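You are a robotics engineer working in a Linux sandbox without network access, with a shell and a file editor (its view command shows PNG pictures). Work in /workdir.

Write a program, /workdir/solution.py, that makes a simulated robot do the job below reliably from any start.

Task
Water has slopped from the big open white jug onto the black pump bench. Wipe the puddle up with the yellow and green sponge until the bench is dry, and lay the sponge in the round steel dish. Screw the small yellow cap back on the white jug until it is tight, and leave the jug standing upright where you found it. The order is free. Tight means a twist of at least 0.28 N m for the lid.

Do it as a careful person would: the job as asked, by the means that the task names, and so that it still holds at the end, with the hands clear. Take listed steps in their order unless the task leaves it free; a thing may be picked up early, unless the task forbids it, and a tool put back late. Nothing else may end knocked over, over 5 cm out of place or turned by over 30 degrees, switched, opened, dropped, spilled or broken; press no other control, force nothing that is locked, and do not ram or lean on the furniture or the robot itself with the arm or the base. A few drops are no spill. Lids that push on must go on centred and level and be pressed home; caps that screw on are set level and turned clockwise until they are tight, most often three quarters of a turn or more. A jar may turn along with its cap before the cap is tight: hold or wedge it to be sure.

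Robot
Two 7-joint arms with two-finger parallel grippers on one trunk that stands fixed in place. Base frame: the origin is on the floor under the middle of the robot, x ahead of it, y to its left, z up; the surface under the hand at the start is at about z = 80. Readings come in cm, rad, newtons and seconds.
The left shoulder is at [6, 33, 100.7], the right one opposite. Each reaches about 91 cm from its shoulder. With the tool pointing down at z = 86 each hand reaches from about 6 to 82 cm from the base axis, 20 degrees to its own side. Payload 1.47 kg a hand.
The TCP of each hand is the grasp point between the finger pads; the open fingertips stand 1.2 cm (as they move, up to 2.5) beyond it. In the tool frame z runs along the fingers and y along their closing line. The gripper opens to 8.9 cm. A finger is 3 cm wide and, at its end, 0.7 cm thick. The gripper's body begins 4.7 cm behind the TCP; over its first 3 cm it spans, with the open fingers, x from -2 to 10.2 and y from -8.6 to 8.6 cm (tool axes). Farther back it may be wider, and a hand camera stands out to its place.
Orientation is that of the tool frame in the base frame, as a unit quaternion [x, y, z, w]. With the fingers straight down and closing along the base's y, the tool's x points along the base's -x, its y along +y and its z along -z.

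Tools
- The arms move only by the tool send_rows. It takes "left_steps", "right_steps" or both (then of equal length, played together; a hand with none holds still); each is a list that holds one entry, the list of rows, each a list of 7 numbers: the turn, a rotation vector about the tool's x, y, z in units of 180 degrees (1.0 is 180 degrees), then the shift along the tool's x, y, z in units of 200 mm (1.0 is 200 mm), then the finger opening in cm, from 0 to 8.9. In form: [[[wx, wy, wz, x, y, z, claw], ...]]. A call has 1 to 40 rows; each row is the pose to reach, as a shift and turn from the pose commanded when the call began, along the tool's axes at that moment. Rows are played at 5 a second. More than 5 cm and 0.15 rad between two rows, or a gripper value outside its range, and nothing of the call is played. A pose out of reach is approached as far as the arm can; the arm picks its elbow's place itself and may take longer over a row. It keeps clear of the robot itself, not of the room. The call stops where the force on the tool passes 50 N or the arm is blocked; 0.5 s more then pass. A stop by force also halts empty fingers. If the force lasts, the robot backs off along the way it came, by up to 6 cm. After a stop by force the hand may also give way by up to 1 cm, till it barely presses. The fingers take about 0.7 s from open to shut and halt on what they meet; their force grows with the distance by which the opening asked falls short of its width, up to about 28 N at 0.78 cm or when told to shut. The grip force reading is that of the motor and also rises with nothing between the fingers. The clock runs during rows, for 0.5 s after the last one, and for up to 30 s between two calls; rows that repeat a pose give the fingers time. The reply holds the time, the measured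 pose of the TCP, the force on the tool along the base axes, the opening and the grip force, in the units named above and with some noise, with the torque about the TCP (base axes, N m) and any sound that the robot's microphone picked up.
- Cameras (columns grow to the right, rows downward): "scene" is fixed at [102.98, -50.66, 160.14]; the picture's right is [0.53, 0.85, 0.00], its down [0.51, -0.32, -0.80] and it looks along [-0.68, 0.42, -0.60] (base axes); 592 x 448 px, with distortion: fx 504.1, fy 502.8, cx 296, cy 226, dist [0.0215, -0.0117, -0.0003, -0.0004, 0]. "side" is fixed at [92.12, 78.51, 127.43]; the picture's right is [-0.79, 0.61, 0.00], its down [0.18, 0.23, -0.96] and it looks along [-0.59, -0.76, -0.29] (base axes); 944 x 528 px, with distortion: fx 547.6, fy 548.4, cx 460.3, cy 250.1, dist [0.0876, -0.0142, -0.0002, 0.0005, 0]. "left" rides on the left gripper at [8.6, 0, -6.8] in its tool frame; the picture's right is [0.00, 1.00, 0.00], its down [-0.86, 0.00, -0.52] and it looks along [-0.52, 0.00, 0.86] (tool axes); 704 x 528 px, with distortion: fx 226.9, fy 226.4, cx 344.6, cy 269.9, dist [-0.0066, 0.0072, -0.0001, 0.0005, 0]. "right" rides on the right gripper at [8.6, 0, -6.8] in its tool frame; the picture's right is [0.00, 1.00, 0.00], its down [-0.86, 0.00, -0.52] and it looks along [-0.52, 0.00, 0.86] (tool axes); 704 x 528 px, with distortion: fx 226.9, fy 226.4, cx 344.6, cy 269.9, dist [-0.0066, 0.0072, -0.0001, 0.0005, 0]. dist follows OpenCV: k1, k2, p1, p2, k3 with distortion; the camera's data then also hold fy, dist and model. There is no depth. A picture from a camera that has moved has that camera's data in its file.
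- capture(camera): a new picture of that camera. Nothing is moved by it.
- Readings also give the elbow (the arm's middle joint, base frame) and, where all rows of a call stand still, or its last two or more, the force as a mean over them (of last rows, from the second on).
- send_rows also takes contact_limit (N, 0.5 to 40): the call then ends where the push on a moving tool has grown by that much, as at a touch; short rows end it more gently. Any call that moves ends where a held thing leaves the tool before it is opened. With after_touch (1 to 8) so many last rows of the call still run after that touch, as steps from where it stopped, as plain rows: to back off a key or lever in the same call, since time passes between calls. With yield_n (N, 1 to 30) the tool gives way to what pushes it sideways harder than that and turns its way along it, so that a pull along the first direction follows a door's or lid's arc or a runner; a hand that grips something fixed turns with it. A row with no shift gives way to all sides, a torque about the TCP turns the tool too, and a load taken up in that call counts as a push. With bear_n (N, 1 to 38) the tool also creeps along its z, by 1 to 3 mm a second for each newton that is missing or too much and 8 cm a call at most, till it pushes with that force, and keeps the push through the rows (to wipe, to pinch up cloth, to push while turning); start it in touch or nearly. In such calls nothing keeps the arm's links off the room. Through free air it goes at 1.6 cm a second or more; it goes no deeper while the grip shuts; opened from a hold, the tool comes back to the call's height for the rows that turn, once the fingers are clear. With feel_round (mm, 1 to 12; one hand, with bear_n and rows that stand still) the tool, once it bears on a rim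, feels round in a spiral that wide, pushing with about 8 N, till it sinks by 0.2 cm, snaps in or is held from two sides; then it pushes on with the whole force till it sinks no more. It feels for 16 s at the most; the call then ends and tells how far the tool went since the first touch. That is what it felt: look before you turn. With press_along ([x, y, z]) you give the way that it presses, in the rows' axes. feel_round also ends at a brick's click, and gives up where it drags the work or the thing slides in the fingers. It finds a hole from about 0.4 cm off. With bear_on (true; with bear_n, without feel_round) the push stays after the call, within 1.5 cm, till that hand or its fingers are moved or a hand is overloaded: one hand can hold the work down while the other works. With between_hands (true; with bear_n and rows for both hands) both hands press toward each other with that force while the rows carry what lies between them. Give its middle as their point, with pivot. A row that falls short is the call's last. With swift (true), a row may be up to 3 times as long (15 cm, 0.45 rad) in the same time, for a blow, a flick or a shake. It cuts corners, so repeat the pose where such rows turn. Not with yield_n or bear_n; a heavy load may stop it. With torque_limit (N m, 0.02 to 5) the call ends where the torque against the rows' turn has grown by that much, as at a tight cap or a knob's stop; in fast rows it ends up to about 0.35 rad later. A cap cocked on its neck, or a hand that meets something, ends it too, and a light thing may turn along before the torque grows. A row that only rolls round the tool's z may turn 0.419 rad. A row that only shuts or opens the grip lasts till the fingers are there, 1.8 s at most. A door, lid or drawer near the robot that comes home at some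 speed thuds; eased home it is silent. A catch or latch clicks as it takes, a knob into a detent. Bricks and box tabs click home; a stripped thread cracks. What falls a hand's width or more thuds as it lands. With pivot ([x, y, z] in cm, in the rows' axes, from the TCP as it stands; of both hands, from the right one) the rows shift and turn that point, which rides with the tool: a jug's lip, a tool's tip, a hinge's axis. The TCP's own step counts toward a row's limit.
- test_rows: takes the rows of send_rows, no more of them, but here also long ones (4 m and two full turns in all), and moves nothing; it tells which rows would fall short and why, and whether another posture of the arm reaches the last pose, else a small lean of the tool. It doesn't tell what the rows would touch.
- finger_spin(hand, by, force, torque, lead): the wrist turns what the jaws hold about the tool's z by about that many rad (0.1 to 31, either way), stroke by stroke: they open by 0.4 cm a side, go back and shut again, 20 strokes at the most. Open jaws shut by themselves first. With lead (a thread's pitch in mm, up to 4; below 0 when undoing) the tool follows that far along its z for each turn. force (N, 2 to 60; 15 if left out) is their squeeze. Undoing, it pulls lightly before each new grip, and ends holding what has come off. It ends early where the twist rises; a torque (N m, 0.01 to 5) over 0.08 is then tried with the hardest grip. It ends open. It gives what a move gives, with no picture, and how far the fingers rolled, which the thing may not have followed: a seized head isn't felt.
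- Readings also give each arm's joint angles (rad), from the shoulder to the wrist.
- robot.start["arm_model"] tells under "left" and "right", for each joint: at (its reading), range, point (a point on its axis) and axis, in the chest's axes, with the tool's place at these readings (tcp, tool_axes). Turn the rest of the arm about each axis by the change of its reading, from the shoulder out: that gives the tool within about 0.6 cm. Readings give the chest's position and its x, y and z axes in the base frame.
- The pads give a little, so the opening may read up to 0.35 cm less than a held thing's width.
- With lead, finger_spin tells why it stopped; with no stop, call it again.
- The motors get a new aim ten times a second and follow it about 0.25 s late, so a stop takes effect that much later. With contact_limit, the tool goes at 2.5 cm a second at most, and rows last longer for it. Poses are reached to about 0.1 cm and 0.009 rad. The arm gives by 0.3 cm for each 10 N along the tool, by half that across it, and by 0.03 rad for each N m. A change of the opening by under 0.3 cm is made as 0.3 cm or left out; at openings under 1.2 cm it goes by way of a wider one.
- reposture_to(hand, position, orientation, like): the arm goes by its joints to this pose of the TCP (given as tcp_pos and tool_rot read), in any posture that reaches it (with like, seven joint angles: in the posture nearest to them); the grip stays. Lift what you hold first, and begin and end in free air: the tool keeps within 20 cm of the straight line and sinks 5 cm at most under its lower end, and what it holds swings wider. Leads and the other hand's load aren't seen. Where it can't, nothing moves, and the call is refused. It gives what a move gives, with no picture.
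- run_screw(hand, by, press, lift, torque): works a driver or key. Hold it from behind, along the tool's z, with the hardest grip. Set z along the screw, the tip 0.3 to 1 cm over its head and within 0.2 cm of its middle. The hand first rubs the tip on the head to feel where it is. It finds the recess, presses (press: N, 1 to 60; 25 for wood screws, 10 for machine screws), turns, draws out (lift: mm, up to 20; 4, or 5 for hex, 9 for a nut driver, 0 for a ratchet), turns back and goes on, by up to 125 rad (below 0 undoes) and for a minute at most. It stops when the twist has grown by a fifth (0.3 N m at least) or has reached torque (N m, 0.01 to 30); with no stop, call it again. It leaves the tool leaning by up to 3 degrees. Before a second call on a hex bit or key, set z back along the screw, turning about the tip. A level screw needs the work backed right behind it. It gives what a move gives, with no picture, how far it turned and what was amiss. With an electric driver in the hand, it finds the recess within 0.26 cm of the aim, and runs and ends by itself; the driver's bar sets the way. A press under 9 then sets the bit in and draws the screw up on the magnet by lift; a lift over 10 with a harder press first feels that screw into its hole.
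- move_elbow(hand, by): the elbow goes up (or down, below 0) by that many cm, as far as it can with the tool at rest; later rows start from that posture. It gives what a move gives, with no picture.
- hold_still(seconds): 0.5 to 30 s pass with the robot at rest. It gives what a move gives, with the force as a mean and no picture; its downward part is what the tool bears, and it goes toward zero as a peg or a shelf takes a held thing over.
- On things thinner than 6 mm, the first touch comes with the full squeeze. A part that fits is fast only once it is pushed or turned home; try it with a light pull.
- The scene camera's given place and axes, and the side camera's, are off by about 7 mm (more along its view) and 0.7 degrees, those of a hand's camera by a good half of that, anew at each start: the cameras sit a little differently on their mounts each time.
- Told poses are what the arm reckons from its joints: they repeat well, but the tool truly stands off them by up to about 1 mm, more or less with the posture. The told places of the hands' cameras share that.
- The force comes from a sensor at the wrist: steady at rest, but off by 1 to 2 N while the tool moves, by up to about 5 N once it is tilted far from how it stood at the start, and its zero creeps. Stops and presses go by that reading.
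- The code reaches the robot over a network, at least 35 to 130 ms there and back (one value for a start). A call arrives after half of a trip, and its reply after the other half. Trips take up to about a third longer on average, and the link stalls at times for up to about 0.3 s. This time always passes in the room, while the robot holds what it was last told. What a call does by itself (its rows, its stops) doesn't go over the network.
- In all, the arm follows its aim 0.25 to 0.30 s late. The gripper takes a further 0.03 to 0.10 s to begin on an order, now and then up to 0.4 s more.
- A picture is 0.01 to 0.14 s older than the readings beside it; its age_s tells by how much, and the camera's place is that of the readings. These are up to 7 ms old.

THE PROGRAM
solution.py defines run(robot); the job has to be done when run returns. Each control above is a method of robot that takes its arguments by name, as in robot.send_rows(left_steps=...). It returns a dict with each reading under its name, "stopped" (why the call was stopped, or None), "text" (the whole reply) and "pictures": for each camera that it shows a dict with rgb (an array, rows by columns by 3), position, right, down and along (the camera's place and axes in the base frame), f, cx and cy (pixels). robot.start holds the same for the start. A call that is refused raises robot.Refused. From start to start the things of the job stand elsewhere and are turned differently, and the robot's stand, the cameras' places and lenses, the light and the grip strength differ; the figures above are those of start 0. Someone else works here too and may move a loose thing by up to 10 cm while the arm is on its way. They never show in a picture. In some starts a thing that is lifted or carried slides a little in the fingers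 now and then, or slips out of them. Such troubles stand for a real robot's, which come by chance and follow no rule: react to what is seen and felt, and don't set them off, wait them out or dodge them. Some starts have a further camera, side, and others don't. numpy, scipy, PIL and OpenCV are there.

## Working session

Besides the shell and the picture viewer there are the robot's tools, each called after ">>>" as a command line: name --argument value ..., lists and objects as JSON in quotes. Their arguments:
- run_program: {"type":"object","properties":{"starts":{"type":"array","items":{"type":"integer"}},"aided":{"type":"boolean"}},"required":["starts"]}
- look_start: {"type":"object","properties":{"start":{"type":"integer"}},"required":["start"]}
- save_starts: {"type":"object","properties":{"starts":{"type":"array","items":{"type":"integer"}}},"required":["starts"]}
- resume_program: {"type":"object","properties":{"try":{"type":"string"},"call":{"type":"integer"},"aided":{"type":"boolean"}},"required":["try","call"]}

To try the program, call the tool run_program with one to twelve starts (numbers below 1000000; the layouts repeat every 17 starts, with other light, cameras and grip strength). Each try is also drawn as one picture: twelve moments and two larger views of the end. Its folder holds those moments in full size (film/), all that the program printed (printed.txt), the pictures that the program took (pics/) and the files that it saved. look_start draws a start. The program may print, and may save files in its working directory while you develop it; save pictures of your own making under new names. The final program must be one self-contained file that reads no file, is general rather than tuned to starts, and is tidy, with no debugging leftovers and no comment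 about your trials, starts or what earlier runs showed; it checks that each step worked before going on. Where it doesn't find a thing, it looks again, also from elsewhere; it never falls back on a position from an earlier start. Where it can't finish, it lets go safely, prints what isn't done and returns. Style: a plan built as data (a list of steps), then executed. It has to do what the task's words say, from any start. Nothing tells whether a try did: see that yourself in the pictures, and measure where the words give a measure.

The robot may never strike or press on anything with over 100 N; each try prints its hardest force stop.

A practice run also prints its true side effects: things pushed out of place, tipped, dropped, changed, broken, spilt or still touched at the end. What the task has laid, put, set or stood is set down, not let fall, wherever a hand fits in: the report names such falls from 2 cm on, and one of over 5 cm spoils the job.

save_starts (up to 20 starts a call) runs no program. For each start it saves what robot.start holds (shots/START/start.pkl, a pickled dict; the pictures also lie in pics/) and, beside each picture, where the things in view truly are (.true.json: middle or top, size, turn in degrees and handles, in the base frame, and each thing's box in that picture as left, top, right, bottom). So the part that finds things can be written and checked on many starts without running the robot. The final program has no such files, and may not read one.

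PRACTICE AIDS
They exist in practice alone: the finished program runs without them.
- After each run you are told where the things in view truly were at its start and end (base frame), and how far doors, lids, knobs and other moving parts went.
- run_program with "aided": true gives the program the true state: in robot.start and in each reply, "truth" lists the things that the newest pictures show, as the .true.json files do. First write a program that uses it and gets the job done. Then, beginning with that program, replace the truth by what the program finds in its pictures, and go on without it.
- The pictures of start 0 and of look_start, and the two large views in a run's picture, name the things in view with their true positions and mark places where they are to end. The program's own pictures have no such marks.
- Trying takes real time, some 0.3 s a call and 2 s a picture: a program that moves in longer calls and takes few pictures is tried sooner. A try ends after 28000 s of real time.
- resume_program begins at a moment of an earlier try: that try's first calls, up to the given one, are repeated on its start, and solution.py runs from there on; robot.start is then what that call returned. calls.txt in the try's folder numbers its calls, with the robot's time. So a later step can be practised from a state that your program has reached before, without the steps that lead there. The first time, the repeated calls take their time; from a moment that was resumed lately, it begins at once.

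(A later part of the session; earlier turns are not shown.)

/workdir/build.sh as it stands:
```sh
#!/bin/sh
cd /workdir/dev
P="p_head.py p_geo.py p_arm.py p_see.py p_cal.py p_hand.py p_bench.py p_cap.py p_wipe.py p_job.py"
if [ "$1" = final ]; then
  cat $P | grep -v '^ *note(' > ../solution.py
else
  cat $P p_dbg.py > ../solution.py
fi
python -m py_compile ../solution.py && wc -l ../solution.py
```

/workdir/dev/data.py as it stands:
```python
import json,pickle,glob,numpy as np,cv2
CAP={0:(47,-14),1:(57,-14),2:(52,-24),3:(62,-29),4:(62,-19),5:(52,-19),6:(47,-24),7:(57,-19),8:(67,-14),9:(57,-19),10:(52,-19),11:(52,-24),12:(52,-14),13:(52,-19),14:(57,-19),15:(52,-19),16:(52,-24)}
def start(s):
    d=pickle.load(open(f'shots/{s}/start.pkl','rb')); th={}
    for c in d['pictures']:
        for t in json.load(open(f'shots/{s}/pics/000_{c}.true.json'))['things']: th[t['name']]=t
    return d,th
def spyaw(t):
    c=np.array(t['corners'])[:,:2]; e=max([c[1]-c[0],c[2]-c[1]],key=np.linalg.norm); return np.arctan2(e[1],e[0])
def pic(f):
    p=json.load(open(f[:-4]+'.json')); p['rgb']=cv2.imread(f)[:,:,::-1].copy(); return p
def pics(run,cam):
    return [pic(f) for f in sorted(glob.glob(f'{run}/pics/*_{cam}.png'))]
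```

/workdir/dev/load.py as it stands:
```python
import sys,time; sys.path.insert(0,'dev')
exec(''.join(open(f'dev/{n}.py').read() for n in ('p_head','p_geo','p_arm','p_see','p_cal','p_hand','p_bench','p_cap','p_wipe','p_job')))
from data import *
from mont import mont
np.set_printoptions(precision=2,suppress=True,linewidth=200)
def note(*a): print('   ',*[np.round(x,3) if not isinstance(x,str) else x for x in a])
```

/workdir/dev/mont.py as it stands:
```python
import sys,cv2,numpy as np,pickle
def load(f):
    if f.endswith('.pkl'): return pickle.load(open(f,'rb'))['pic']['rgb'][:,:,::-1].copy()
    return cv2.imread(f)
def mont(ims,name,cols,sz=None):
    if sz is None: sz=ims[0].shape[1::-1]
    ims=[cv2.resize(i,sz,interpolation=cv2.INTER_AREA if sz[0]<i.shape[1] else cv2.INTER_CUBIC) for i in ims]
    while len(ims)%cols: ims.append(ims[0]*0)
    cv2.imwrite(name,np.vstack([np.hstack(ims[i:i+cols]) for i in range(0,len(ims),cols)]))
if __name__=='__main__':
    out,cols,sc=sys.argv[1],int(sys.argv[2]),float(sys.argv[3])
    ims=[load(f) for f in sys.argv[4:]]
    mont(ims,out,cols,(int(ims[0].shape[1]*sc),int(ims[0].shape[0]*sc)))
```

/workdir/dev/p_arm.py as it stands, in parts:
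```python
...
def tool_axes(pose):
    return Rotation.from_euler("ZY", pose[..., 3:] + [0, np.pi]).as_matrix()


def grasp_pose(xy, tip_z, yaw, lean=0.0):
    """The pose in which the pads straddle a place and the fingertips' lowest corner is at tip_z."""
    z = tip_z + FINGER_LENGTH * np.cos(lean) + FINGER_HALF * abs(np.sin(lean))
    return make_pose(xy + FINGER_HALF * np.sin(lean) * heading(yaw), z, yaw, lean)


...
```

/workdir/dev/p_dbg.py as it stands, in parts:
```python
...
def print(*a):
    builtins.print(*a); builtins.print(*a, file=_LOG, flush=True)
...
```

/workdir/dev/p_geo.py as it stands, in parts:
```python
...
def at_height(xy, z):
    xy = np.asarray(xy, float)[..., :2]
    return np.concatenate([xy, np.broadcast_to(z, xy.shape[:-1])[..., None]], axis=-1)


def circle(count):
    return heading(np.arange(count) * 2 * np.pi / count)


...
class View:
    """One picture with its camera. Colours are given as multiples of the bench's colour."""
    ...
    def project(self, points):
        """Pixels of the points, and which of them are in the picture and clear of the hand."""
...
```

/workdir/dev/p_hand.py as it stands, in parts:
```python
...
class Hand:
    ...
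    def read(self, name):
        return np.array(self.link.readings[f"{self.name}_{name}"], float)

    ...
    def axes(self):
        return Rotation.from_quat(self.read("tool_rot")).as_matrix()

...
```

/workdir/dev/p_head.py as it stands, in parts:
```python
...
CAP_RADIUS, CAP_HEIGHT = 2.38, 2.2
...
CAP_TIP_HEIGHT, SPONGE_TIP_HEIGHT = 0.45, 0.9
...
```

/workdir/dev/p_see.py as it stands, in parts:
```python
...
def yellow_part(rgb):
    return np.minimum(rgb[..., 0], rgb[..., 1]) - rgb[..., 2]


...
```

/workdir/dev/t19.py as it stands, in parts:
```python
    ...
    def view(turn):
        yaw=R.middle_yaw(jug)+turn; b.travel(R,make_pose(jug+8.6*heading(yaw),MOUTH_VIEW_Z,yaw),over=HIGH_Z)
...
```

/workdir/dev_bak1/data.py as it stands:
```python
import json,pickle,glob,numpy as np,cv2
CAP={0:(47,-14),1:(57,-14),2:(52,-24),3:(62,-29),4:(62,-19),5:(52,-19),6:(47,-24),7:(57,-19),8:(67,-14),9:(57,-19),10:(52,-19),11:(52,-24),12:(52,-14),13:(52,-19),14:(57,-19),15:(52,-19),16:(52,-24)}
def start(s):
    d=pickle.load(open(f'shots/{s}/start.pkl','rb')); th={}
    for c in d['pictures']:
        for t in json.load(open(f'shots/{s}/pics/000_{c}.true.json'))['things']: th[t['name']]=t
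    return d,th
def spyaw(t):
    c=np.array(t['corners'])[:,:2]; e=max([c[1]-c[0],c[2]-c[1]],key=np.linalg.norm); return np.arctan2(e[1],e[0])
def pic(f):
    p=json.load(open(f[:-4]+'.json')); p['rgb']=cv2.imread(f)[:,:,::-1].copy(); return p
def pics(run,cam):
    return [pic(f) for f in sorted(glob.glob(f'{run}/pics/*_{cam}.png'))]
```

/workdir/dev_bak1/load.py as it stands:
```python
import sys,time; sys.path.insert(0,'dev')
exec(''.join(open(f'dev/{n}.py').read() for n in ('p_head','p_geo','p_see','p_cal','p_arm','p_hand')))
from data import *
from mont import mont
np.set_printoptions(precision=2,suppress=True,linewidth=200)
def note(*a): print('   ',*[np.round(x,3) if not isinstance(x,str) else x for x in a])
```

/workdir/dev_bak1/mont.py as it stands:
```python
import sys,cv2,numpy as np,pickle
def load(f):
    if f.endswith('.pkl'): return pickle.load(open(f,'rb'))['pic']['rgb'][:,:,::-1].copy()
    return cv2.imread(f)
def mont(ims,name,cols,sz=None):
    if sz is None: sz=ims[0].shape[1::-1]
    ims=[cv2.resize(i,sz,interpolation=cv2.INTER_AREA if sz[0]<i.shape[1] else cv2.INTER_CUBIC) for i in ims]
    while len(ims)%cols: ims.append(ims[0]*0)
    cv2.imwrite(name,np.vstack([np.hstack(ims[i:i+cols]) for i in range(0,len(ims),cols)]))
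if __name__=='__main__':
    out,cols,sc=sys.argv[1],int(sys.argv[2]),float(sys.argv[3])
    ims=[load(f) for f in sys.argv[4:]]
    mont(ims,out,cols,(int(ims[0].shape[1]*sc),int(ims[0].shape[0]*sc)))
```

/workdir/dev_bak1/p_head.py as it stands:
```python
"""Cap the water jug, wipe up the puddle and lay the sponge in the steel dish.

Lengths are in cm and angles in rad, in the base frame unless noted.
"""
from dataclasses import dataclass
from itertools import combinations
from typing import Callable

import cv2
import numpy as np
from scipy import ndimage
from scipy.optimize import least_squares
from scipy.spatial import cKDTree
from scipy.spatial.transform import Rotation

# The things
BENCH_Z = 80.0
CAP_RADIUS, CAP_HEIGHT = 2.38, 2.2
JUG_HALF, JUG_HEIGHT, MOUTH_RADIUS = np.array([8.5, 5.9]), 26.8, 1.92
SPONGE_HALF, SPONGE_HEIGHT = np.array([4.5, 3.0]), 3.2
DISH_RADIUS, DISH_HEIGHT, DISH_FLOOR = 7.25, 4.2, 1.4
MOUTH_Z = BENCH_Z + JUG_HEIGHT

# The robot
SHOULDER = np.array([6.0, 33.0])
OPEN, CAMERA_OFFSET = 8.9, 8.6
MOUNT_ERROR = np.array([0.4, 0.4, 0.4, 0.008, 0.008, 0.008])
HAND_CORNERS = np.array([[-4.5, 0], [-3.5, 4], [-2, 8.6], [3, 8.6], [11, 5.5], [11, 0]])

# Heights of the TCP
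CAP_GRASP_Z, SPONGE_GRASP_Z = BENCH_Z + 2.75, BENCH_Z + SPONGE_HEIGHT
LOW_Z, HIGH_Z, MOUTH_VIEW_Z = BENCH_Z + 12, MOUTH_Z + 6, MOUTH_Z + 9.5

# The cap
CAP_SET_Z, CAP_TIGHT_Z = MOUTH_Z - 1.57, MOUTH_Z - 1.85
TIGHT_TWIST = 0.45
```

```bash
cd /workdir; grep -n -A12 "== lay the" runs/015_start4/log.txt | head -40 | cut -c1-200; echo; grep -A16 "== outline" runs/015_start20/log.txt | cut -c1-220
```

```text
87:== lay the sponge in the dish 151.2
88-  [84] pic left [55.25, 41.2, 103.94] INHAND [0.17, -0.01, 2.14] None
89-dish [55.7  41.45] [55.508 41.684] 7.634 0.542
90-  [86] pic left [55.5, 41.72, 92.99] INHAND [0.24, 0.01, 2.09] None
91-dish [56.758 42.434] [56.188 42.177] 7.416 0.292
92-Trouble while trying to lay the sponge in the dish: the dish is not to be seen where it was.
93-  [88] pic left [55.51, 41.63, 101.06] INHAND [0.17, -0.05, 2.16] None
94-held sponge [-1.9  5. ]
95:== lay the sponge in the dish 159.1
96-  [90] pic scene None ('sponge', [29.9, 38.0, 119.9], None, None)
97-  [92] pic left [37.97, 13.9, 123.87] INHAND [0.16, -0.03, 2.07] None
98-  [95] pic right [38.03, -22.02, 124.02] ('sponge', [29.8, 38.0, 119.9], None, None)
99-looked for dish [55.2 41.6]
100-  [98] pic left [55.25, 41.67, 104.07] INHAND [0.17, 0.02, 2.17] None
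101-dish [54.95 41.6 ] [55.467 41.664] 7.617 0.597
102-  [100] pic left [55.45, 41.7, 92.98] INHAND [0.18, -0.0, 2.08] None
103-dish [56.717 42.414] [56.178 42.177] 7.401 0.222
104-Trouble while trying to lay the sponge in the dish: the dish is not to be seen where it was.
105-  [102] pic left [55.48, 41.67, 101.05] INHAND [0.25, -0.05, 2.15] None
106-held sponge [-1.9  5. ]
107:== lay the sponge in the dish 179.2
108-  [104] pic scene None ('sponge', [29.9, 38.0, 119.9], None, None)
109-  [106] pic left [38.06, 14.02, 124.03] INHAND [0.16, -0.05, 2.13] None
110-  [109] pic right [38.05, -21.97, 124.05] ('sponge', [29.8, 37.9, 119.8], None, None)
111-looked for dish [55.2 41.6]
112-  [112] pic left [55.3, 41.77, 104.11] INHAND [0.21, 0.06, 2.11] None
113-dish [54.95 41.85] [55.477 41.676] 7.616 0.583
114-  [114] pic left [55.4, 41.74, 93.0] INHAND [0.17, -0.07, 2.1] None
115-dish [56.477 42.176] [56.237 42.179] 7.486 0.25
116-Trouble while trying to lay the sponge in the dish: the dish is not to be seen where it was.
117-  [116] pic left [55.48, 41.72, 101.0] INHAND [0.23, -0.01, 2.1] None
118-held sponge [-2.  5.]
119:== lay the sponge in the dish 199.1
120-  [118] pic scene None ('sponge', [29.9, 38.0, 120.0], None, None)
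121-  [120] pic left [38.03, 13.98, 123.94] INHAND [0.13, 0.0, 2.04] None
122-  [123] pic right [38.03, -22.06, 124.08] ('sponge', [29.9, 37.9, 120.0], None, None)
123-looked for dish [55.2 41.6]
124-  [126] pic left [55.19, 41.67, 104.0] INHAND [0.2, 0.04, 2.1] None
125-dish [54.95 41.6 ] [55.486 41.69 ] 7.627 0.583
126-  [128] pic left [55.47, 41.71, 93.03] INHAND [0.2, -0.01, 2.13] None

== outline the puddle 96.1
  [57] pic left [52.94, -3.45, 110.01]
  [59] pic left [60.4, -3.52, 98.0]
mount left [-0.328 -0.089 -0.235 -0.004 -0.004 -0.001]
puddle [58.849 -5.641] 54.24
== pick up the sponge 102.3
  [61] pic left [52.8, -14.79, 98.1]
sponge [ 53.086 -15.732] [6.514 9.597] 80.272
  [63] pic left [53.1, -15.71, 90.28]
sponge [ 53.122 -15.687] [6.547 9.711] 80.272
sponge grasp [ 53.122 -15.687  83.2    -0.17    0.   ] 10.288
width 4.76 7.5 [ 53.18 -15.73  83.45] [ 0.757  0.873  0.073  1.138 -0.059  1.129 -2.485]
  [68] pic left [53.17, -15.7, 91.74] INHAND [0.06, -0.02, 2.14] None
held sponge [-4.2  4.8]
  [69] pic left [53.17, -15.7, 91.74] INHAND [0.06, -0.02, 2.14] None
held sponge [-4.2  4.8]
== wipe the bench dry 114.2
```

```bash
cd /workdir; for s in 1 4 5 6 13 16 19 20 21 24 26 27; do echo "--- $s"; grep -E "^(cap grasp|set |felt|held \[|on neck)|pic right.*INHAND|sank|spiral|feel" runs/015_start$s/log.txt | sed -E "s/pic right.*INHAND/IN/" | cut -c1-130; grep twist runs/015_start$s/log.txt | awk '$3>0.09{printf "%s:%s ",$2,$3}'; echo; done
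```

```text
--- 1
cap grasp [ 57.392 -13.918  82.948  -1.222  -0.15 ] 1.5 3.659
  [19] IN [0.26, -0.07, 1.78] 8
  [21] IN [0.22, -0.06, 1.77] 0
held [-0.057 -0.019  0.086] [ 0.02  -0.022  0.   ] 0.114
  [23] IN [0.21, 0.01, 1.84] 0
held [-0.049 -0.023  0.088] [ 0.029 -0.026  0.   ] 0.098
set 1.0 [ 47.084 -31.24  106.758] [0.2 0.2 0.4] [0.   0.02 0.  ]
  [26] t=45.0 stopped in row 3 (right hand): it sank and bears again, or is held from two sides the right tool went since the firs
felt [ 47.015 -31.432 105.207] [-0.2  0.3  0.6] [ 0.   -0.07  0.02]
on neck [ 46.967 -31.374] [-0.048  0.058]
4.5:0.31 4.57:0.38 4.64:0.43 
--- 4
cap grasp [ 61.846 -18.759  83.05   -1.571  -0.25 ] 1.5 3.035
  [17] IN [0.29, 0.06, 1.74] 12
  [19] IN [0.26, 0.03, 1.68] 2
held [-0.058 -0.114 -0.198] [-0.158 -0.115 -0.078] 0.184
  [21] IN [0.27, -0.01, 1.72] 2
held [-0.01  -0.103 -0.191] [-0.11  -0.104 -0.071] 0.214
set 1.0 [ 51.704 -30.03  106.618] [0.5 0.  0.1] [ 0.01  0.04 -0.01]
  [24] t=48.3 stopped in row 3 (right hand): it sank and bears again, or is held from two sides the right tool went since the firs
felt [ 51.613 -30.3   105.072] [-0.1  0.8  0.7] [-0.02 -0.02 -0.02]
on neck [ 51.676 -30.104] [0.063 0.196]
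4.5:0.35 4.57:0.44 
--- 5
cap grasp [ 51.881 -19.135  82.75   -1.222   0.   ] 1.5 13.672
cap grasp [ 49.818 -28.147  82.75   -2.269   0.   ] 1.5 6.504
  [36] IN [0.06, -0.01, 1.75] 1
  [38] IN [0.07, -0.07, 1.75] 0
held [-0.056 -0.04   0.104] [ 0.042 -0.038  0.   ] 0.13
  [40] IN [0.06, -0.03, 1.43] 1
held [-0.054 -0.059 -0.27 ] [-0.172 -0.062 -0.15 ] 0.088
set 1.0 [ 45.109 -51.126 106.68 ] [-0.2  0.2  0. ] [-0.02 -0.05  0.  ]
  [43] t=89.7 stopped in row 3 (right hand): it sank and bears again, or is held from two sides the right tool went since the firs
felt [ 44.923 -51.187 105.139] [0.3 0.7 0.6] [-0.04 -0.04  0.01]
on neck [ 44.938 -51.067] [0.015 0.121]
4.5:0.3 4.57:0.43 
--- 6
cap grasp [ 46.6   -23.307  83.05   -1.396  -0.25 ] 1.5 3.516
  [17] IN [0.19, 0.05, 2.0] 14
  [19] IN [0.22, -0.02, 2.03] 0
held [-0.062 -0.037  0.127] [ 0.031 -0.033  0.007] 0.134
  [21] IN [0.16, -0.01, 2.07] 0
held [-0.059 -0.003  0.096] [0.016 0.    0.   ] 0.123
set 1.0 [ 42.035 -39.24  106.878] [ 0.  -0.2  0.1] [ 0.03 -0.04  0.01]
  [24] t=43.7 stopped in row 3 (right hand): it sank and bears again, or is held from two sides the right tool went since the firs
felt [ 41.939 -39.386 105.307] [0.8 0.6 0.7] [ 0.   -0.02  0.  ]
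on neck [ 41.994 -39.355] [0.055 0.031]
4.5:0.36 4.57:0.42 
--- 13
cap grasp [ 52.131 -19.088  83.05   -1.396  -0.25 ] 1.5 4.416
  [17] IN [0.35, -0.02, 1.93] 18
  [19] IN [0.35, -0.02, 1.86] 3
held [-0.245  0.015  0.333] [-0.14   0.015  0.213] 0.279
  [21] IN [0.33, -0.07, 1.95] 3
held [-0.264  0.002  0.355] [-0.16   0.002  0.235] 0.266
set 1.0 [ 44.777 -35.238 106.703] [-0.2  0.2  0.5] [0. 0. 0.]
  [24] t=48.9 stopped in row 3 (right hand): it sank and bears again, or is held from two sides the right tool went since the firs
felt [ 44.683 -35.617 105.025] [-0.4 -0.4  0.4] [-0.04 -0.13 -0.01]
on neck [ 44.719 -35.246] [0.035 0.371]
4.5:0.3 4.57:0.38 4.64:0.44 
--- 16
cap grasp [ 51.69  -23.224  83.05   -1.396  -0.25 ] 1.5 3.483
  [19] IN [0.33, -0.05, 1.9] 14
  [21] IN [0.27, -0.04, 1.92] 1
held [ 0.004 -0.052  0.044] [ 0.039 -0.052  0.   ] 0.128
  [23] IN [0.25, -0.05, 1.93] 0
held [ 0.012 -0.063  0.056] [ 0.056 -0.062  0.   ] 0.157
set 1.0 [ 41.74  -38.893 106.797] [0.5 0.6 0.2] [-0.07  0.07 -0.01]
  [26] t=47.0 stopped in row 3 (right hand): it sank and bears again, or is held from two sides the right tool went since the firs
felt [ 41.58  -38.931 105.268] [0.6 0.8 0.6] [-0.08 -0.06 -0.02]
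on neck [ 41.666 -38.858] [0.085 0.073]
4.5:0.38 4.57:0.43 
--- 19
cap grasp [ 51.737 -23.853  82.75   -1.396   0.   ] 1.5 3.183
  [17] IN [-0.03, 0.06, 1.53] 0
  [19] IN [-0.04, -0.05, 1.49] 0
held [-0.137  0.025 -0.047] [-0.178  0.026  0.   ] 0.118
  [21] IN [-0.06, 0.05, 1.19] 0
held [-0.113  0.017 -0.285] [-0.222  0.019 -0.165] 0.083
set 1.0 [ 43.735 -45.652 106.575] [-0.2  0.4  0.5] [-0.06 -0.03  0.  ]
  [24] t=46.4 stopped in row 3 (right hand): it sank and bears again, or is held from two sides the right tool went since the firs
felt [ 43.624 -45.859 105.005] [0.5 0.1 0.3] [-0.03 -0.04  0.  ]
on neck [ 43.704 -45.652] [0.079 0.207]
4.5:0.33 4.57:0.35 4.64:0.48 
--- 20
cap grasp [ 61.961 -28.392  82.948  -1.571  -0.15 ] 1.5 4.203
  [19] IN [0.18, 0.0, 1.87] 8
  [21] IN [0.2, -0.03, 1.86] 0
held [-0.053  0.03   0.105] [0.03  0.031 0.   ] 0.119
  [23] IN [0.18, -0.02, 1.8] 0
held [-0.047  0.057  0.124] [0.048 0.058 0.004] 0.091
set 1.0 [ 51.332 -43.515 105.241] [0.5 0.  0.3] [0.06 0.03 0.  ]
on neck [ 51.394 -43.457] [0.062 0.058]
4.5:0.35 4.57:0.43 
--- 21
cap grasp [ 62.045 -18.663  83.05   -1.92   -0.25 ] 1.1 3.146
  [15] IN [0.12, -0.02, 2.06] 15
  [17] IN [0.15, -0.03, 2.11] 0
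held [-0.13   0.092  0.317] [-0.031  0.094  0.197] 0.105
  [19] IN [0.13, -0.03, 2.02] 0
held [-0.115  0.052  0.258] [-0.016  0.053  0.138] 0.093
set 1.0 [ 51.882 -30.005 106.73 ] [ 0.3 -0.4  0.1] [ 0.06  0.02 -0.02]
  [22] t=41.3 stopped in row 3 (right hand): it sank and bears again, or is held from two sides the right tool went since the firs
felt [ 51.732 -30.075 105.182] [ 0.6 -0.3  0.2] [ 0.11 -0.07  0.01]
on neck [ 51.702 -30.039] [-0.03   0.035]
4.5:0.36 4.57:0.44 
--- 24
cap grasp [ 57.076 -19.1    82.75   -1.222   0.   ] 1.5 7.32
  [17] IN [0.03, -0.02, 1.63] 0
  [19] IN [0.04, 0.05, 1.66] 0
held [-0.105  0.071  0.052] [-0.056  0.072  0.   ] 0.135
  [21] IN [0.02, 0.02, 1.59] 0
held [-0.119  0.024  0.098] [-0.027  0.026  0.   ] 0.104
set 1.0 [ 47.052 -44.269 105.24 ] [-0.7 -0.3 -0.1] [-0.01 -0.08  0.  ]
on neck [ 47.068 -44.209] [0.016 0.06 ]
4.5:0.26 4.57:0.42 
--- 26
cap grasp [ 57.333 -19.154  82.75   -1.222   0.   ] 1.5 11.22
  [19] IN [-0.09, 0.04, 1.68] 0
  [21] IN [-0.11, -0.02, 1.65] 0
  [23] IN [-0.15, 0.01, 1.7] 0
  [25] IN [-0.09, -0.03, 1.67] 0
held [-0.149  0.024  0.075] [-0.078  0.022  0.   ] 0.184
  [27] IN [-0.11, 0.07, 1.65] 0
held [-0.087  0.057  0.014] [-0.075  0.056  0.   ] 0.112
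set 1.0 [ 49.146 -49.579 106.8  ] [ 0.2  0.  -0.2] [ 0.    0.04 -0.01]
  [30] t=54.6 stopped in row 3 (right hand): it sank and bears again, or is held from two sides the right tool went since the firs
felt [ 48.868 -49.487 105.24 ] [-0.6  0.7  0.2] [-0.04 -0.07  0.  ]
on neck [ 48.936 -49.441] [0.068 0.046]
4.5:0.3 4.57:0.4 
--- 27
cap grasp [ 51.779 -18.515  82.75   -1.222   0.   ] 1.5 13.366
  [19] IN [-0.12, -0.04, 1.64] 0
  [21] IN [-0.18, -0.03, 1.65] 0
held [-0.089  0.121  0.031] [-0.061  0.122  0.   ] 0.126
  [23] IN [-0.13, -0.04, 1.57] 0
held [-0.067  0.143  0.009] [-0.059  0.144  0.   ] 0.103
set 1.0 [ 48.258 -50.544 105.23 ] [0.  0.1 0. ] [-0.02 -0.08 -0.01]
on neck [ 48.257 -50.447] [-0.001  0.097]
4.5:0.24 4.57:0.31 4.64:0.37 4.71:0.4 
```

```bash
cd /workdir; cat > dev/ds.py <<'E'
import re
def tool_of(p):
    Rc=np.array([p['right'],p['down'],p['along']]).T
    a=np.radians(31); C=np.array([[0,1,0],[-np.cos(a),0,-np.sin(a)],[-np.sin(a),0,np.cos(a)]]).T
    A=Rc@C.T; return np.array(p['position'])-A@[8.6,0,-6.8],A
def nums(s): return [float(x) for x in re.findall(r'-?\d+\.?\d*',s)]
def walk(run,cam):
    """yields (file, log line, following line, mount, lean)"""
    F=sorted(glob.glob(f'{run}/pics/*_{cam}.png'))[1:]; L=open(f'{run}/log.txt').read().splitlines()+['']; k=0; m=np.zeros(6); lean=0
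    for i,l in enumerate(L):
        if l.startswith('mount '+cam): m=np.array(nums(l))
        if l.startswith('cap grasp'): lean=nums(l)[4]
        if f'pic {cam}' in l:
            if k>=len(F): return
            yield F[k],l,L[i+1],m,lean; k+=1
E
cat > dev/t23.py <<'E'
exec(open('dev/load.py').read()); exec(open('dev/ds.py').read())
def note(*a): pass
D=[]
for run in sorted(glob.glob('runs/015_*'))+['runs/014_start4']:
    for f,l,nx,m,lean in walk(run,'right'):
        if not nx.startswith('held'): continue
        p=pic(f); pl,A=tool_of(p)
        if 'INHAND' in l: *c,t=nums(l.split('INHAND')[1])
        else: n=nums(l.split("'lid'")[1]); c=(np.array(n[:3])-pl)@A; t=n[4]
        D.append((run[5:],View(p,True,m),pl,A,lean,np.array(c),t))
pickle.dump([(a,v.__dict__,*r) for a,v,*r in D],open('/tmp/held.pkl','wb')); print(len(D))
E
python dev/t23.py; cat > dev/t24.py <<'E'
exec(open('dev/load.py').read())
D=pickle.load(open('/tmp/held.pkl','rb'))
def fit(view,place,axes,lean,wt,lim,meas,R=CAP_RADIUS):
    grasp = grasp_pose(np.zeros(2), CAP_TIP_HEIGHT, 0.0, lean)
    usual = np.append((np.array([0,0,1.1])-grasp[:3]) @ tool_axes(grasp),lean)
    rims = np.concatenate([at_height(radius * circle(60), height-1.1) for radius, height in
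                           ((R, 0.0), (R, CAP_HEIGHT - 0.15), (R - 0.15, CAP_HEIGHT))])
    def outline(o): return view.project(place + (rims @ tool_axes(np.array([0,0,0,0,o[3]])) + o[:3]) @ axes.T)[0]
    middle, ways, along = outline(usual).mean(axis=0), circle(96), np.arange(15, 85, 0.25)
    ways = ways[np.abs(ways[:, 1]) > lim]
    spokes = (middle + along[:, None] * ways[:, None]).astype(np.float32)
    fall = ndimage.gaussian_filter1d(cv2.remap(meas(view.rgb), spokes, None, cv2.INTER_LINEAR), 4, order=1)
    edge, normals = middle + ways * along[fall.argmin(axis=1), None], circle(180).T
    f = least_squares(lambda o: np.append((edge @ normals - (outline(o) @ normals).max(axis=0)).max(axis=1),wt*(o[3]-lean)),usual, loss="soft_l1", f_scale=0.4)
    return f.x,np.median(np.abs(f.fun))
ms={'yp':yellow_part,'cap':lambda c:np.minimum(yellow_part(c),1.0),'sq':lambda c:np.sqrt(np.maximum(yellow_part(c),0)+.3)}
for name,wt,lim in (('yp',1e3,.6),('yp',1,.6),('yp',1,-1),('sq',1,.6),('sq',1,.3),('sq',1,-1),('cap',1,-1)):
    E=[]
    for run,vd,pl,A,lean,c,t in D:
        v=View.__new__(View); v.__dict__=vd
        o,r=fit(v,pl,A,lean,wt,lim,ms[name]); e=o[:3]-c
        E.append([e@[.73,0,.68],e[1],e@[-.68,0,.73],np.degrees(o[3]-lean),t,r,lean])
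    E=np.array(E); z=E[:,4]<1.5
    print(name,wt,lim,'level mean',E[z,:4].mean(0),'sd',E[z,:4].std(0),'| tilted',E[~z,:5].mean(0),E[~z,:4].std(0),'res',E[:,5].max())
    if len(sys.argv)>1 and (name,lim)==('sq',-1): print(E)
E
python dev/t24.py
```

```text
36
yp 1000.0 0.6 level mean [-0.05  0.03  0.16 -0.  ] sd [0.07 0.05 0.1  0.  ] | tilted [-0.06  0.05  0.71 -0.    4.62] [0.04 0.06 0.23 0.  ] res 0.7901159188760118
yp 1 0.6 level mean [-0.05  0.03  0.12 -0.56] sd [0.07 0.05 0.09 0.38] | tilted [-0.08  0.05  0.26 -4.16  4.62] [0.03 0.06 0.07 2.46] res 0.20583778553742604
yp 1 -1 level mean [-0.04  0.01  0.38  2.79] sd [0.07 0.05 0.12 0.93] | tilted [-0.07  0.04  0.57 -1.68  4.62] [0.03 0.07 0.07 2.85] res 0.8038556403561756
sq 1 0.6 level mean [-0.06  0.03  0.02 -0.37] sd [0.07 0.06 0.09 1.  ] | tilted [-0.05  0.03  0.24 -4.28  4.62] [0.05 0.05 0.08 2.47] res 0.25075695468399317
sq 1 0.3 level mean [-0.05  0.02  0.14  1.43] sd [0.07 0.05 0.08 0.97] | tilted [-0.05  0.05  0.23 -4.33  4.62] [0.04 0.06 0.07 3.14] res 0.3932113893959581
sq 1 -1 level mean [-0.04  0.02  0.22  2.36] sd [0.07 0.06 0.09 1.11] | tilted [-0.05  0.04  0.41 -2.85  4.62] [0.04 0.07 0.06 3.05] res 0.7225705975905967
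cap 1 -1 level mean [-0.02  0.02  0.18  4.7 ] sd [0.07 0.05 0.14 1.39] | tilted [-0.05  0.04  0.4  -1.59  4.62] [0.04 0.07 0.1  3.32] res 0.9476083081170259
```

```bash
cd /workdir/dev; ls; cat build.sh; wc -l p_*.py; cat p_head.py p_geo.py p_arm.py
```

```text
common.py
data.py
ds.py
e1.py
e2.py
e3.py
e4.py
e5.py
e6.py
e7.py
lib0.py
load.py
mock.py
mont.py
p_arm.py
p_bench.py
p_cal.py
p_cal_old.py
p_cap.py
p_dbg.py
p_geo.py
p_hand.py
p_head.py
p_job.py
p_see.py
p_wipe.py
t1.py
t10.py
t11.py
t12.py
t13.py
t14.py
t15.py
t16.py
t17.py
t18.py
t19.py
t2.py
t20.py
t21.py
t22.py
t23.py
t24.py
t3.py
t4.py
t5.py
t6.py
t7.py
t8.py
t9.py
x.sh
  101 p_arm.py
  102 p_bench.py
  212 p_cal.py
  126 p_cal_old.py
  214 p_cap.py
   34 p_dbg.py
  120 p_geo.py
  151 p_hand.py
   38 p_head.py
   64 p_job.py
   90 p_see.py
  183 p_wipe.py
 1435 total
"""Cap the water jug, wipe up the puddle and lay the sponge in the steel dish.

The right hand does the capping and the left hand the wiping. Every thing is first spotted
from afar and then measured with a hand camera just before it is touched.
Lengths are in cm and angles in rad, in the base frame unless noted.
"""
from dataclasses import dataclass
from itertools import combinations
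from typing import Callable

import cv2
import numpy as np
from scipy import ndimage
from scipy.optimize import least_squares
from scipy.spatial import cKDTree
from scipy.spatial.transform import Rotation

# The things
BENCH_Z = 80.0
CAP_RADIUS, CAP_HEIGHT = 2.38, 2.2
JUG_HALF, JUG_HEIGHT, MOUTH_RADIUS = np.array([8.5, 5.9]), 26.8, 1.92
SPONGE_HALF, SPONGE_HEIGHT = np.array([4.5, 3.0]), 3.2
DISH_RADIUS, DISH_HEIGHT, DISH_FLOOR = 7.25, 4.2, 1.4
MOUTH_Z = BENCH_Z + JUG_HEIGHT
SEAT_Z = MOUTH_Z - 1.57  # the cap's rim when it sits loosely on the neck

# The robot
SHOULDER = np.array([6.0, 33.0])
OPEN, CAMERA_OFFSET = 8.9, 8.6
FINGER_LENGTH, FINGER_HALF, WRIST_HEIGHT = 2.3, 1.5, 24.7
MOUNT_ERROR = np.array([0.4, 0.4, 0.4, 0.008, 0.008, 0.008])
YAWS, LEANS = np.arange(36) * np.pi / 18, (0.0, 0.15, -0.15, 0.3, -0.25, 0.45, 0.6)

# Heights of the fingertips over the bench at a grasp
CAP_TIP_HEIGHT, SPONGE_TIP_HEIGHT = 0.45, 0.9

# Heights of the TCP for travel over the small things, for travel over the jug, and to look into the jug
LOW_Z, HIGH_Z, MOUTH_VIEW_Z = BENCH_Z + 12, MOUTH_Z + 7, MOUTH_Z + 9.5


# ---------------------------------------------------------------- geometry and pictures

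def wrap(angle):
    return (angle + np.pi) % (2 * np.pi) - np.pi


def heading(angle):
    return np.stack([np.cos(angle), np.sin(angle)], axis=-1)


def turned(xy, angle):
    c, s = np.cos(angle), np.sin(angle)
    return np.asarray(xy) @ np.array([[c, s], [-s, c]])


def at_height(xy, z):
    xy = np.asarray(xy, float)[..., :2]
    return np.concatenate([xy, np.broadcast_to(z, xy.shape[:-1])[..., None]], axis=-1)


def circle(count):
    return heading(np.arange(count) * 2 * np.pi / count)


def box_distance(xy, centre, yaw, half):
    """Distance of points from a turned rectangle, below zero inside it."""
    out = np.abs(turned(np.asarray(xy) - centre, -yaw)) - half
    return np.linalg.norm(np.maximum(out, 0), axis=-1) + np.minimum(out.max(axis=-1), 0)


class Grid:
    """Square cells on a level plane: rows run along x, columns along y."""

    def __init__(self, centre, half, step):
        self.step = step
        counts = np.round(np.broadcast_to(half, 2) / step).astype(int)
        axes = [c + step * np.arange(-n, n + 1) for c, n in zip(centre, counts)]
        self.xy = np.stack(np.meshgrid(*axes, indexing="ij"), axis=-1)

    def blur(self, image, sigma):
        return cv2.GaussianBlur(image.astype(np.float32), (0, 0), sigma / self.step)

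    def ring_mean(self, image, inner, outer):
        n = int(outer / self.step) + 1
        radius = np.hypot(*np.mgrid[-n:n + 1, -n:n + 1]) * self.step
        kernel = ((radius >= inner) & (radius <= outer)).astype(np.float32)
        return cv2.filter2D(image.astype(np.float32), -1, kernel / kernel.sum())

    def shifted(self, image, offset):
        """The image's value at each cell's place plus the offset."""
        move = np.float32([[1, 0, -offset[1] / self.step], [0, 1, -offset[0] / self.step]])
        return cv2.warpAffine(image, move, image.shape[1::-1], borderMode=cv2.BORDER_REPLICATE)

    def peak(self, score):
        cell = np.unravel_index(np.argmax(score), score.shape)
        return self.xy[cell], float(score[cell])


WORK_AREA = Grid((50, 0), (28, 72), 0.4)


class View:
    """One picture with its camera. Colours are given as multiples of the bench's colour."""

    def __init__(self, picture, on_hand, mount=np.zeros(6)):
        self.on_hand = on_hand
        self.matrix = np.array([[picture["f"], 0, picture["cx"]],
                                [0, picture.get("fy", picture["f"]), picture["cy"]], [0, 0, 1.0]])
        self.dist = np.asarray(picture.get("dist", np.zeros(5)), float)
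        self.told_place = np.asarray(picture["position"], float)
        self.told_axes = np.array([picture[k] for k in ("right", "down", "along")], float).T
        self.set_mount(mount)
        self.raw = self.rgb = np.asarray(picture["rgb"], np.float32)
        colours, seen = self.sample(at_height(WORK_AREA.xy[20:-20:3, 30:-30:3], BENCH_Z))
        seen &= colours.min(axis=-1) > 0.45 * colours.max(axis=-1)
        colours = colours[seen] if seen.sum() > 50 else self.raw[::8, ::8].reshape(-1, 3)
        self.rgb = self.raw / np.maximum(np.percentile(colours, 35, axis=0), 5).astype(np.float32)

    def set_mount(self, mount):
        """Correct the told camera pose by a shift and a rotation vector in its own axes."""
        self.place = self.told_place + self.told_axes @ mount[:3]
        self.axes = self.told_axes @ Rotation.from_rotvec(mount[3:]).as_matrix()

    def project(self, points):
        """Pixels of the points, and which of them are in the picture and clear of the hand."""
        local = (np.asarray(points, float) - self.place) @ self.axes
        depth = np.maximum(local[..., 2], 1e-3)
        x, y = np.clip(local[..., 0] / depth, -2, 2), np.clip(local[..., 1] / depth, -2, 2)
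        k1, k2, p1, p2, k3 = self.dist
        r2 = x * x + y * y
        gain = 1 + r2 * (k1 + r2 * (k2 + r2 * k3))
        u = (x * gain + 2 * p1 * x * y + p2 * (r2 + 2 * x * x)) * self.matrix[0, 0] + self.matrix[0, 2]
        v = (y * gain + 2 * p2 * x * y + p1 * (r2 + 2 * y * y)) * self.matrix[1, 1] + self.matrix[1, 2]
        height, width = self.raw.shape[:2]
        seen = (local[..., 2] > 1) & (u > 1) & (u < width - 2) & (v > 1) & (v < height - 2)
        seen &= (y < 0.25) if self.on_hand else (r2 < 1.2)
        return np.stack([u, v], axis=-1), seen

    def rays(self, pixels):
        """Directions of the pixels in the camera's own axes."""
        flat = cv2.undistortPoints(np.asarray(pixels, float).reshape(-1, 1, 2), self.matrix, self.dist)
        return at_height(flat.reshape(-1, 2), 1.0)

    def hit(self, rays, z):
        rays = rays @ self.axes.T
        return (self.place + rays * (z - self.place[2]) / rays[:, 2:])[:, :2]

    def sample(self, points):
        pixels, seen = self.project(points)
        pixels = pixels.astype(np.float32).reshape(-1, seen.shape[-1], 2)
        colours = cv2.remap(self.rgb, pixels, None, cv2.INTER_LINEAR, borderMode=cv2.BORDER_REPLICATE)
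        return colours.reshape(*seen.shape, 3), seen

    def top(self, grid, height=0.0):
        """The picture as seen from above, on the plane at this height over the bench."""
        return self.sample(at_height(grid.xy, BENCH_Z + height))




# ---------------------------------------------------------------- poses and shapes

def make_pose(xy, z, yaw, lean=0.0):
    """A pose of a hand. At yaw 0 its camera is on the robot's side; a lean above 0 tips the camera up."""
    return np.array([xy[0], xy[1], z, yaw, lean], float)


def raised(pose, height):
    return pose + np.array([0, 0, height, 0, 0])


def tool_axes(pose):
    return Rotation.from_euler("ZY", pose[..., 3:] + [0, np.pi]).as_matrix()


def grasp_pose(xy, tip_z, yaw, lean=0.0):
    """The pose in which the pads straddle a place and the fingertips' lowest corner is at tip_z."""
    z = tip_z + FINGER_LENGTH * np.cos(lean) + FINGER_HALF * abs(np.sin(lean))
    return make_pose(xy + FINGER_HALF * np.sin(lean) * heading(yaw), z, yaw, lean)


def spread(corners, step=4.0, turn=0.14):
    """Poses from the first corner through the others, close enough together to be rows."""
    poses = []
    for start, end in zip(corners, corners[1:]):
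        change = end - start
        count = int(np.ceil(max(np.linalg.norm(change[:3]) / step, np.linalg.norm(change[3:]) / turn) - 0.02))
        poses += [start + change * (k + 1) / count for k in range(count)]
    return np.array(poses or [corners[-1]])


@dataclass
class Jug:
    """The room that the jug takes. Until its turn is known, that is taken wide."""
    centre: np.ndarray
    yaw: float = 0.0
    half: tuple = (12.0, 12.0)

    def gap(self, centres, radii):
        """The least gap between these balls and the jug's body or neck."""
        def from_column(level, top):
            above = centres[..., 2] - top
            return np.hypot(np.maximum(level, 0), np.maximum(above, 0)) + np.minimum(np.maximum(level, above), 0)

        if self.centre is None:
            return np.inf
        body = from_column(box_distance(centres[..., :2], self.centre, self.yaw, np.subtract(self.half, 2)), MOUTH_Z - 5.5)
        neck = from_column(np.linalg.norm(centres[..., :2] - self.centre, axis=-1), MOUTH_Z - 2)
        return np.min(np.minimum(body - 2.0, neck - 2.6) - radii)


class Arm:
    """Kinematics of one arm, and balls that enclose its forearm and hand."""

    # Along the forearm from the wrist, out to the side, radius
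    FOREARM = np.array([[0, -2.5, 4.8], [0, 4.2, 5.0], [-5, 4.5, 5.0], [-10, 4, 4.8], [-15, 1.5, 4.8], [-21, 0, 5.0]])
    # Place in the tool's axes, radius
    HAND = np.array([[0, 0, -24, 4.5], [0, 0, -19, 4.5], [0, 0, -14.5, 4.7], [0, 3, -10.5, 4], [0, -3, -10.5, 4],
                     [0, 6, -5, 2.6], [0, -6, -5, 2.6], [0, 2.5, -6.5, 3], [0, -2.5, -6.5, 3],
                     [4.5, 0, -8.5, 3], [8.5, 0, -8, 3.3], [0, 4, 0, 2], [0, -4, 0, 2], [0, 0, 1, 2.4]])
    # The arm picks its elbow's place itself, within these rolls of the forearm
    SWINGS = (-0.2, 0.3, 0.9)

    def __init__(self, model, chest, side):
        self.side, self.rest, self.ranges = side, np.array(model["at"]), np.array(model["range"])
        self.points = np.array([*model["point"], model["tcp"]]) + chest
        self.hinges = np.array(model["axis"]) / np.linalg.norm(model["axis"], axis=1, keepdims=True)
        self.tool = Rotation.from_matrix(np.transpose(model["tool_axes"])).as_matrix()

    def chain(self, joints):
        """A point on each joint's axis and the TCP, the joints' axes, and the tool's axes."""
        points, hinges, tool = self.points.copy(), self.hinges.copy(), self.tool
        for k, angle in enumerate(joints - self.rest):
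            turn = cv2.Rodrigues(hinges[k] * angle)[0]
            points[k + 1:] = points[k] + (points[k + 1:] - points[k]) @ turn.T
            hinges[k + 1:], tool = hinges[k + 1:] @ turn.T, turn @ tool
        return points, hinges, tool

    def solve(self, pose, swing, joints):
        """Joint angles near the given ones for this pose, with the forearm rolled to swing; None if out of reach."""
        joints, free, axes = np.array(joints, float), [0, 1, 2, 3, 5, 6], tool_axes(pose)
        joints[4] = swing
        for _ in range(40):
            points, hinges, tool = self.chain(joints)
            error = np.append((pose[:3] - points[7]) / 30, cv2.Rodrigues(axes @ tool.T)[0])
            if np.linalg.norm(error) < 1e-3:
                inside = np.all((joints > self.ranges[:, 0] + 0.1) & (joints < self.ranges[:, 1] - 0.1))
                return joints if inside and joints[3] < 3.0 else None
            slopes = np.hstack([np.cross(hinges, points[7] - points[:7]) / 30, hinges])[free].T
            change = np.linalg.solve(slopes.T @ slopes + 1e-3 * np.eye(6), slopes.T @ error)
            joints[free] += change / max(1.0, np.abs(change).max() / 0.4)
        return None

    def forearm_balls(self, joints):
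        points, hinges, _ = self.chain(joints)
        return points[5] + self.FOREARM[:, :2] @ [-hinges[4], hinges[5]] * self.side, self.FOREARM[:, 2]

    def hand_balls(self, poses):
        return poses[..., None, :3] + self.HAND[:, :3] @ np.swapaxes(tool_axes(poses), -1, -2), self.HAND[:, 3]cat: build.sh: No such file or directory
```

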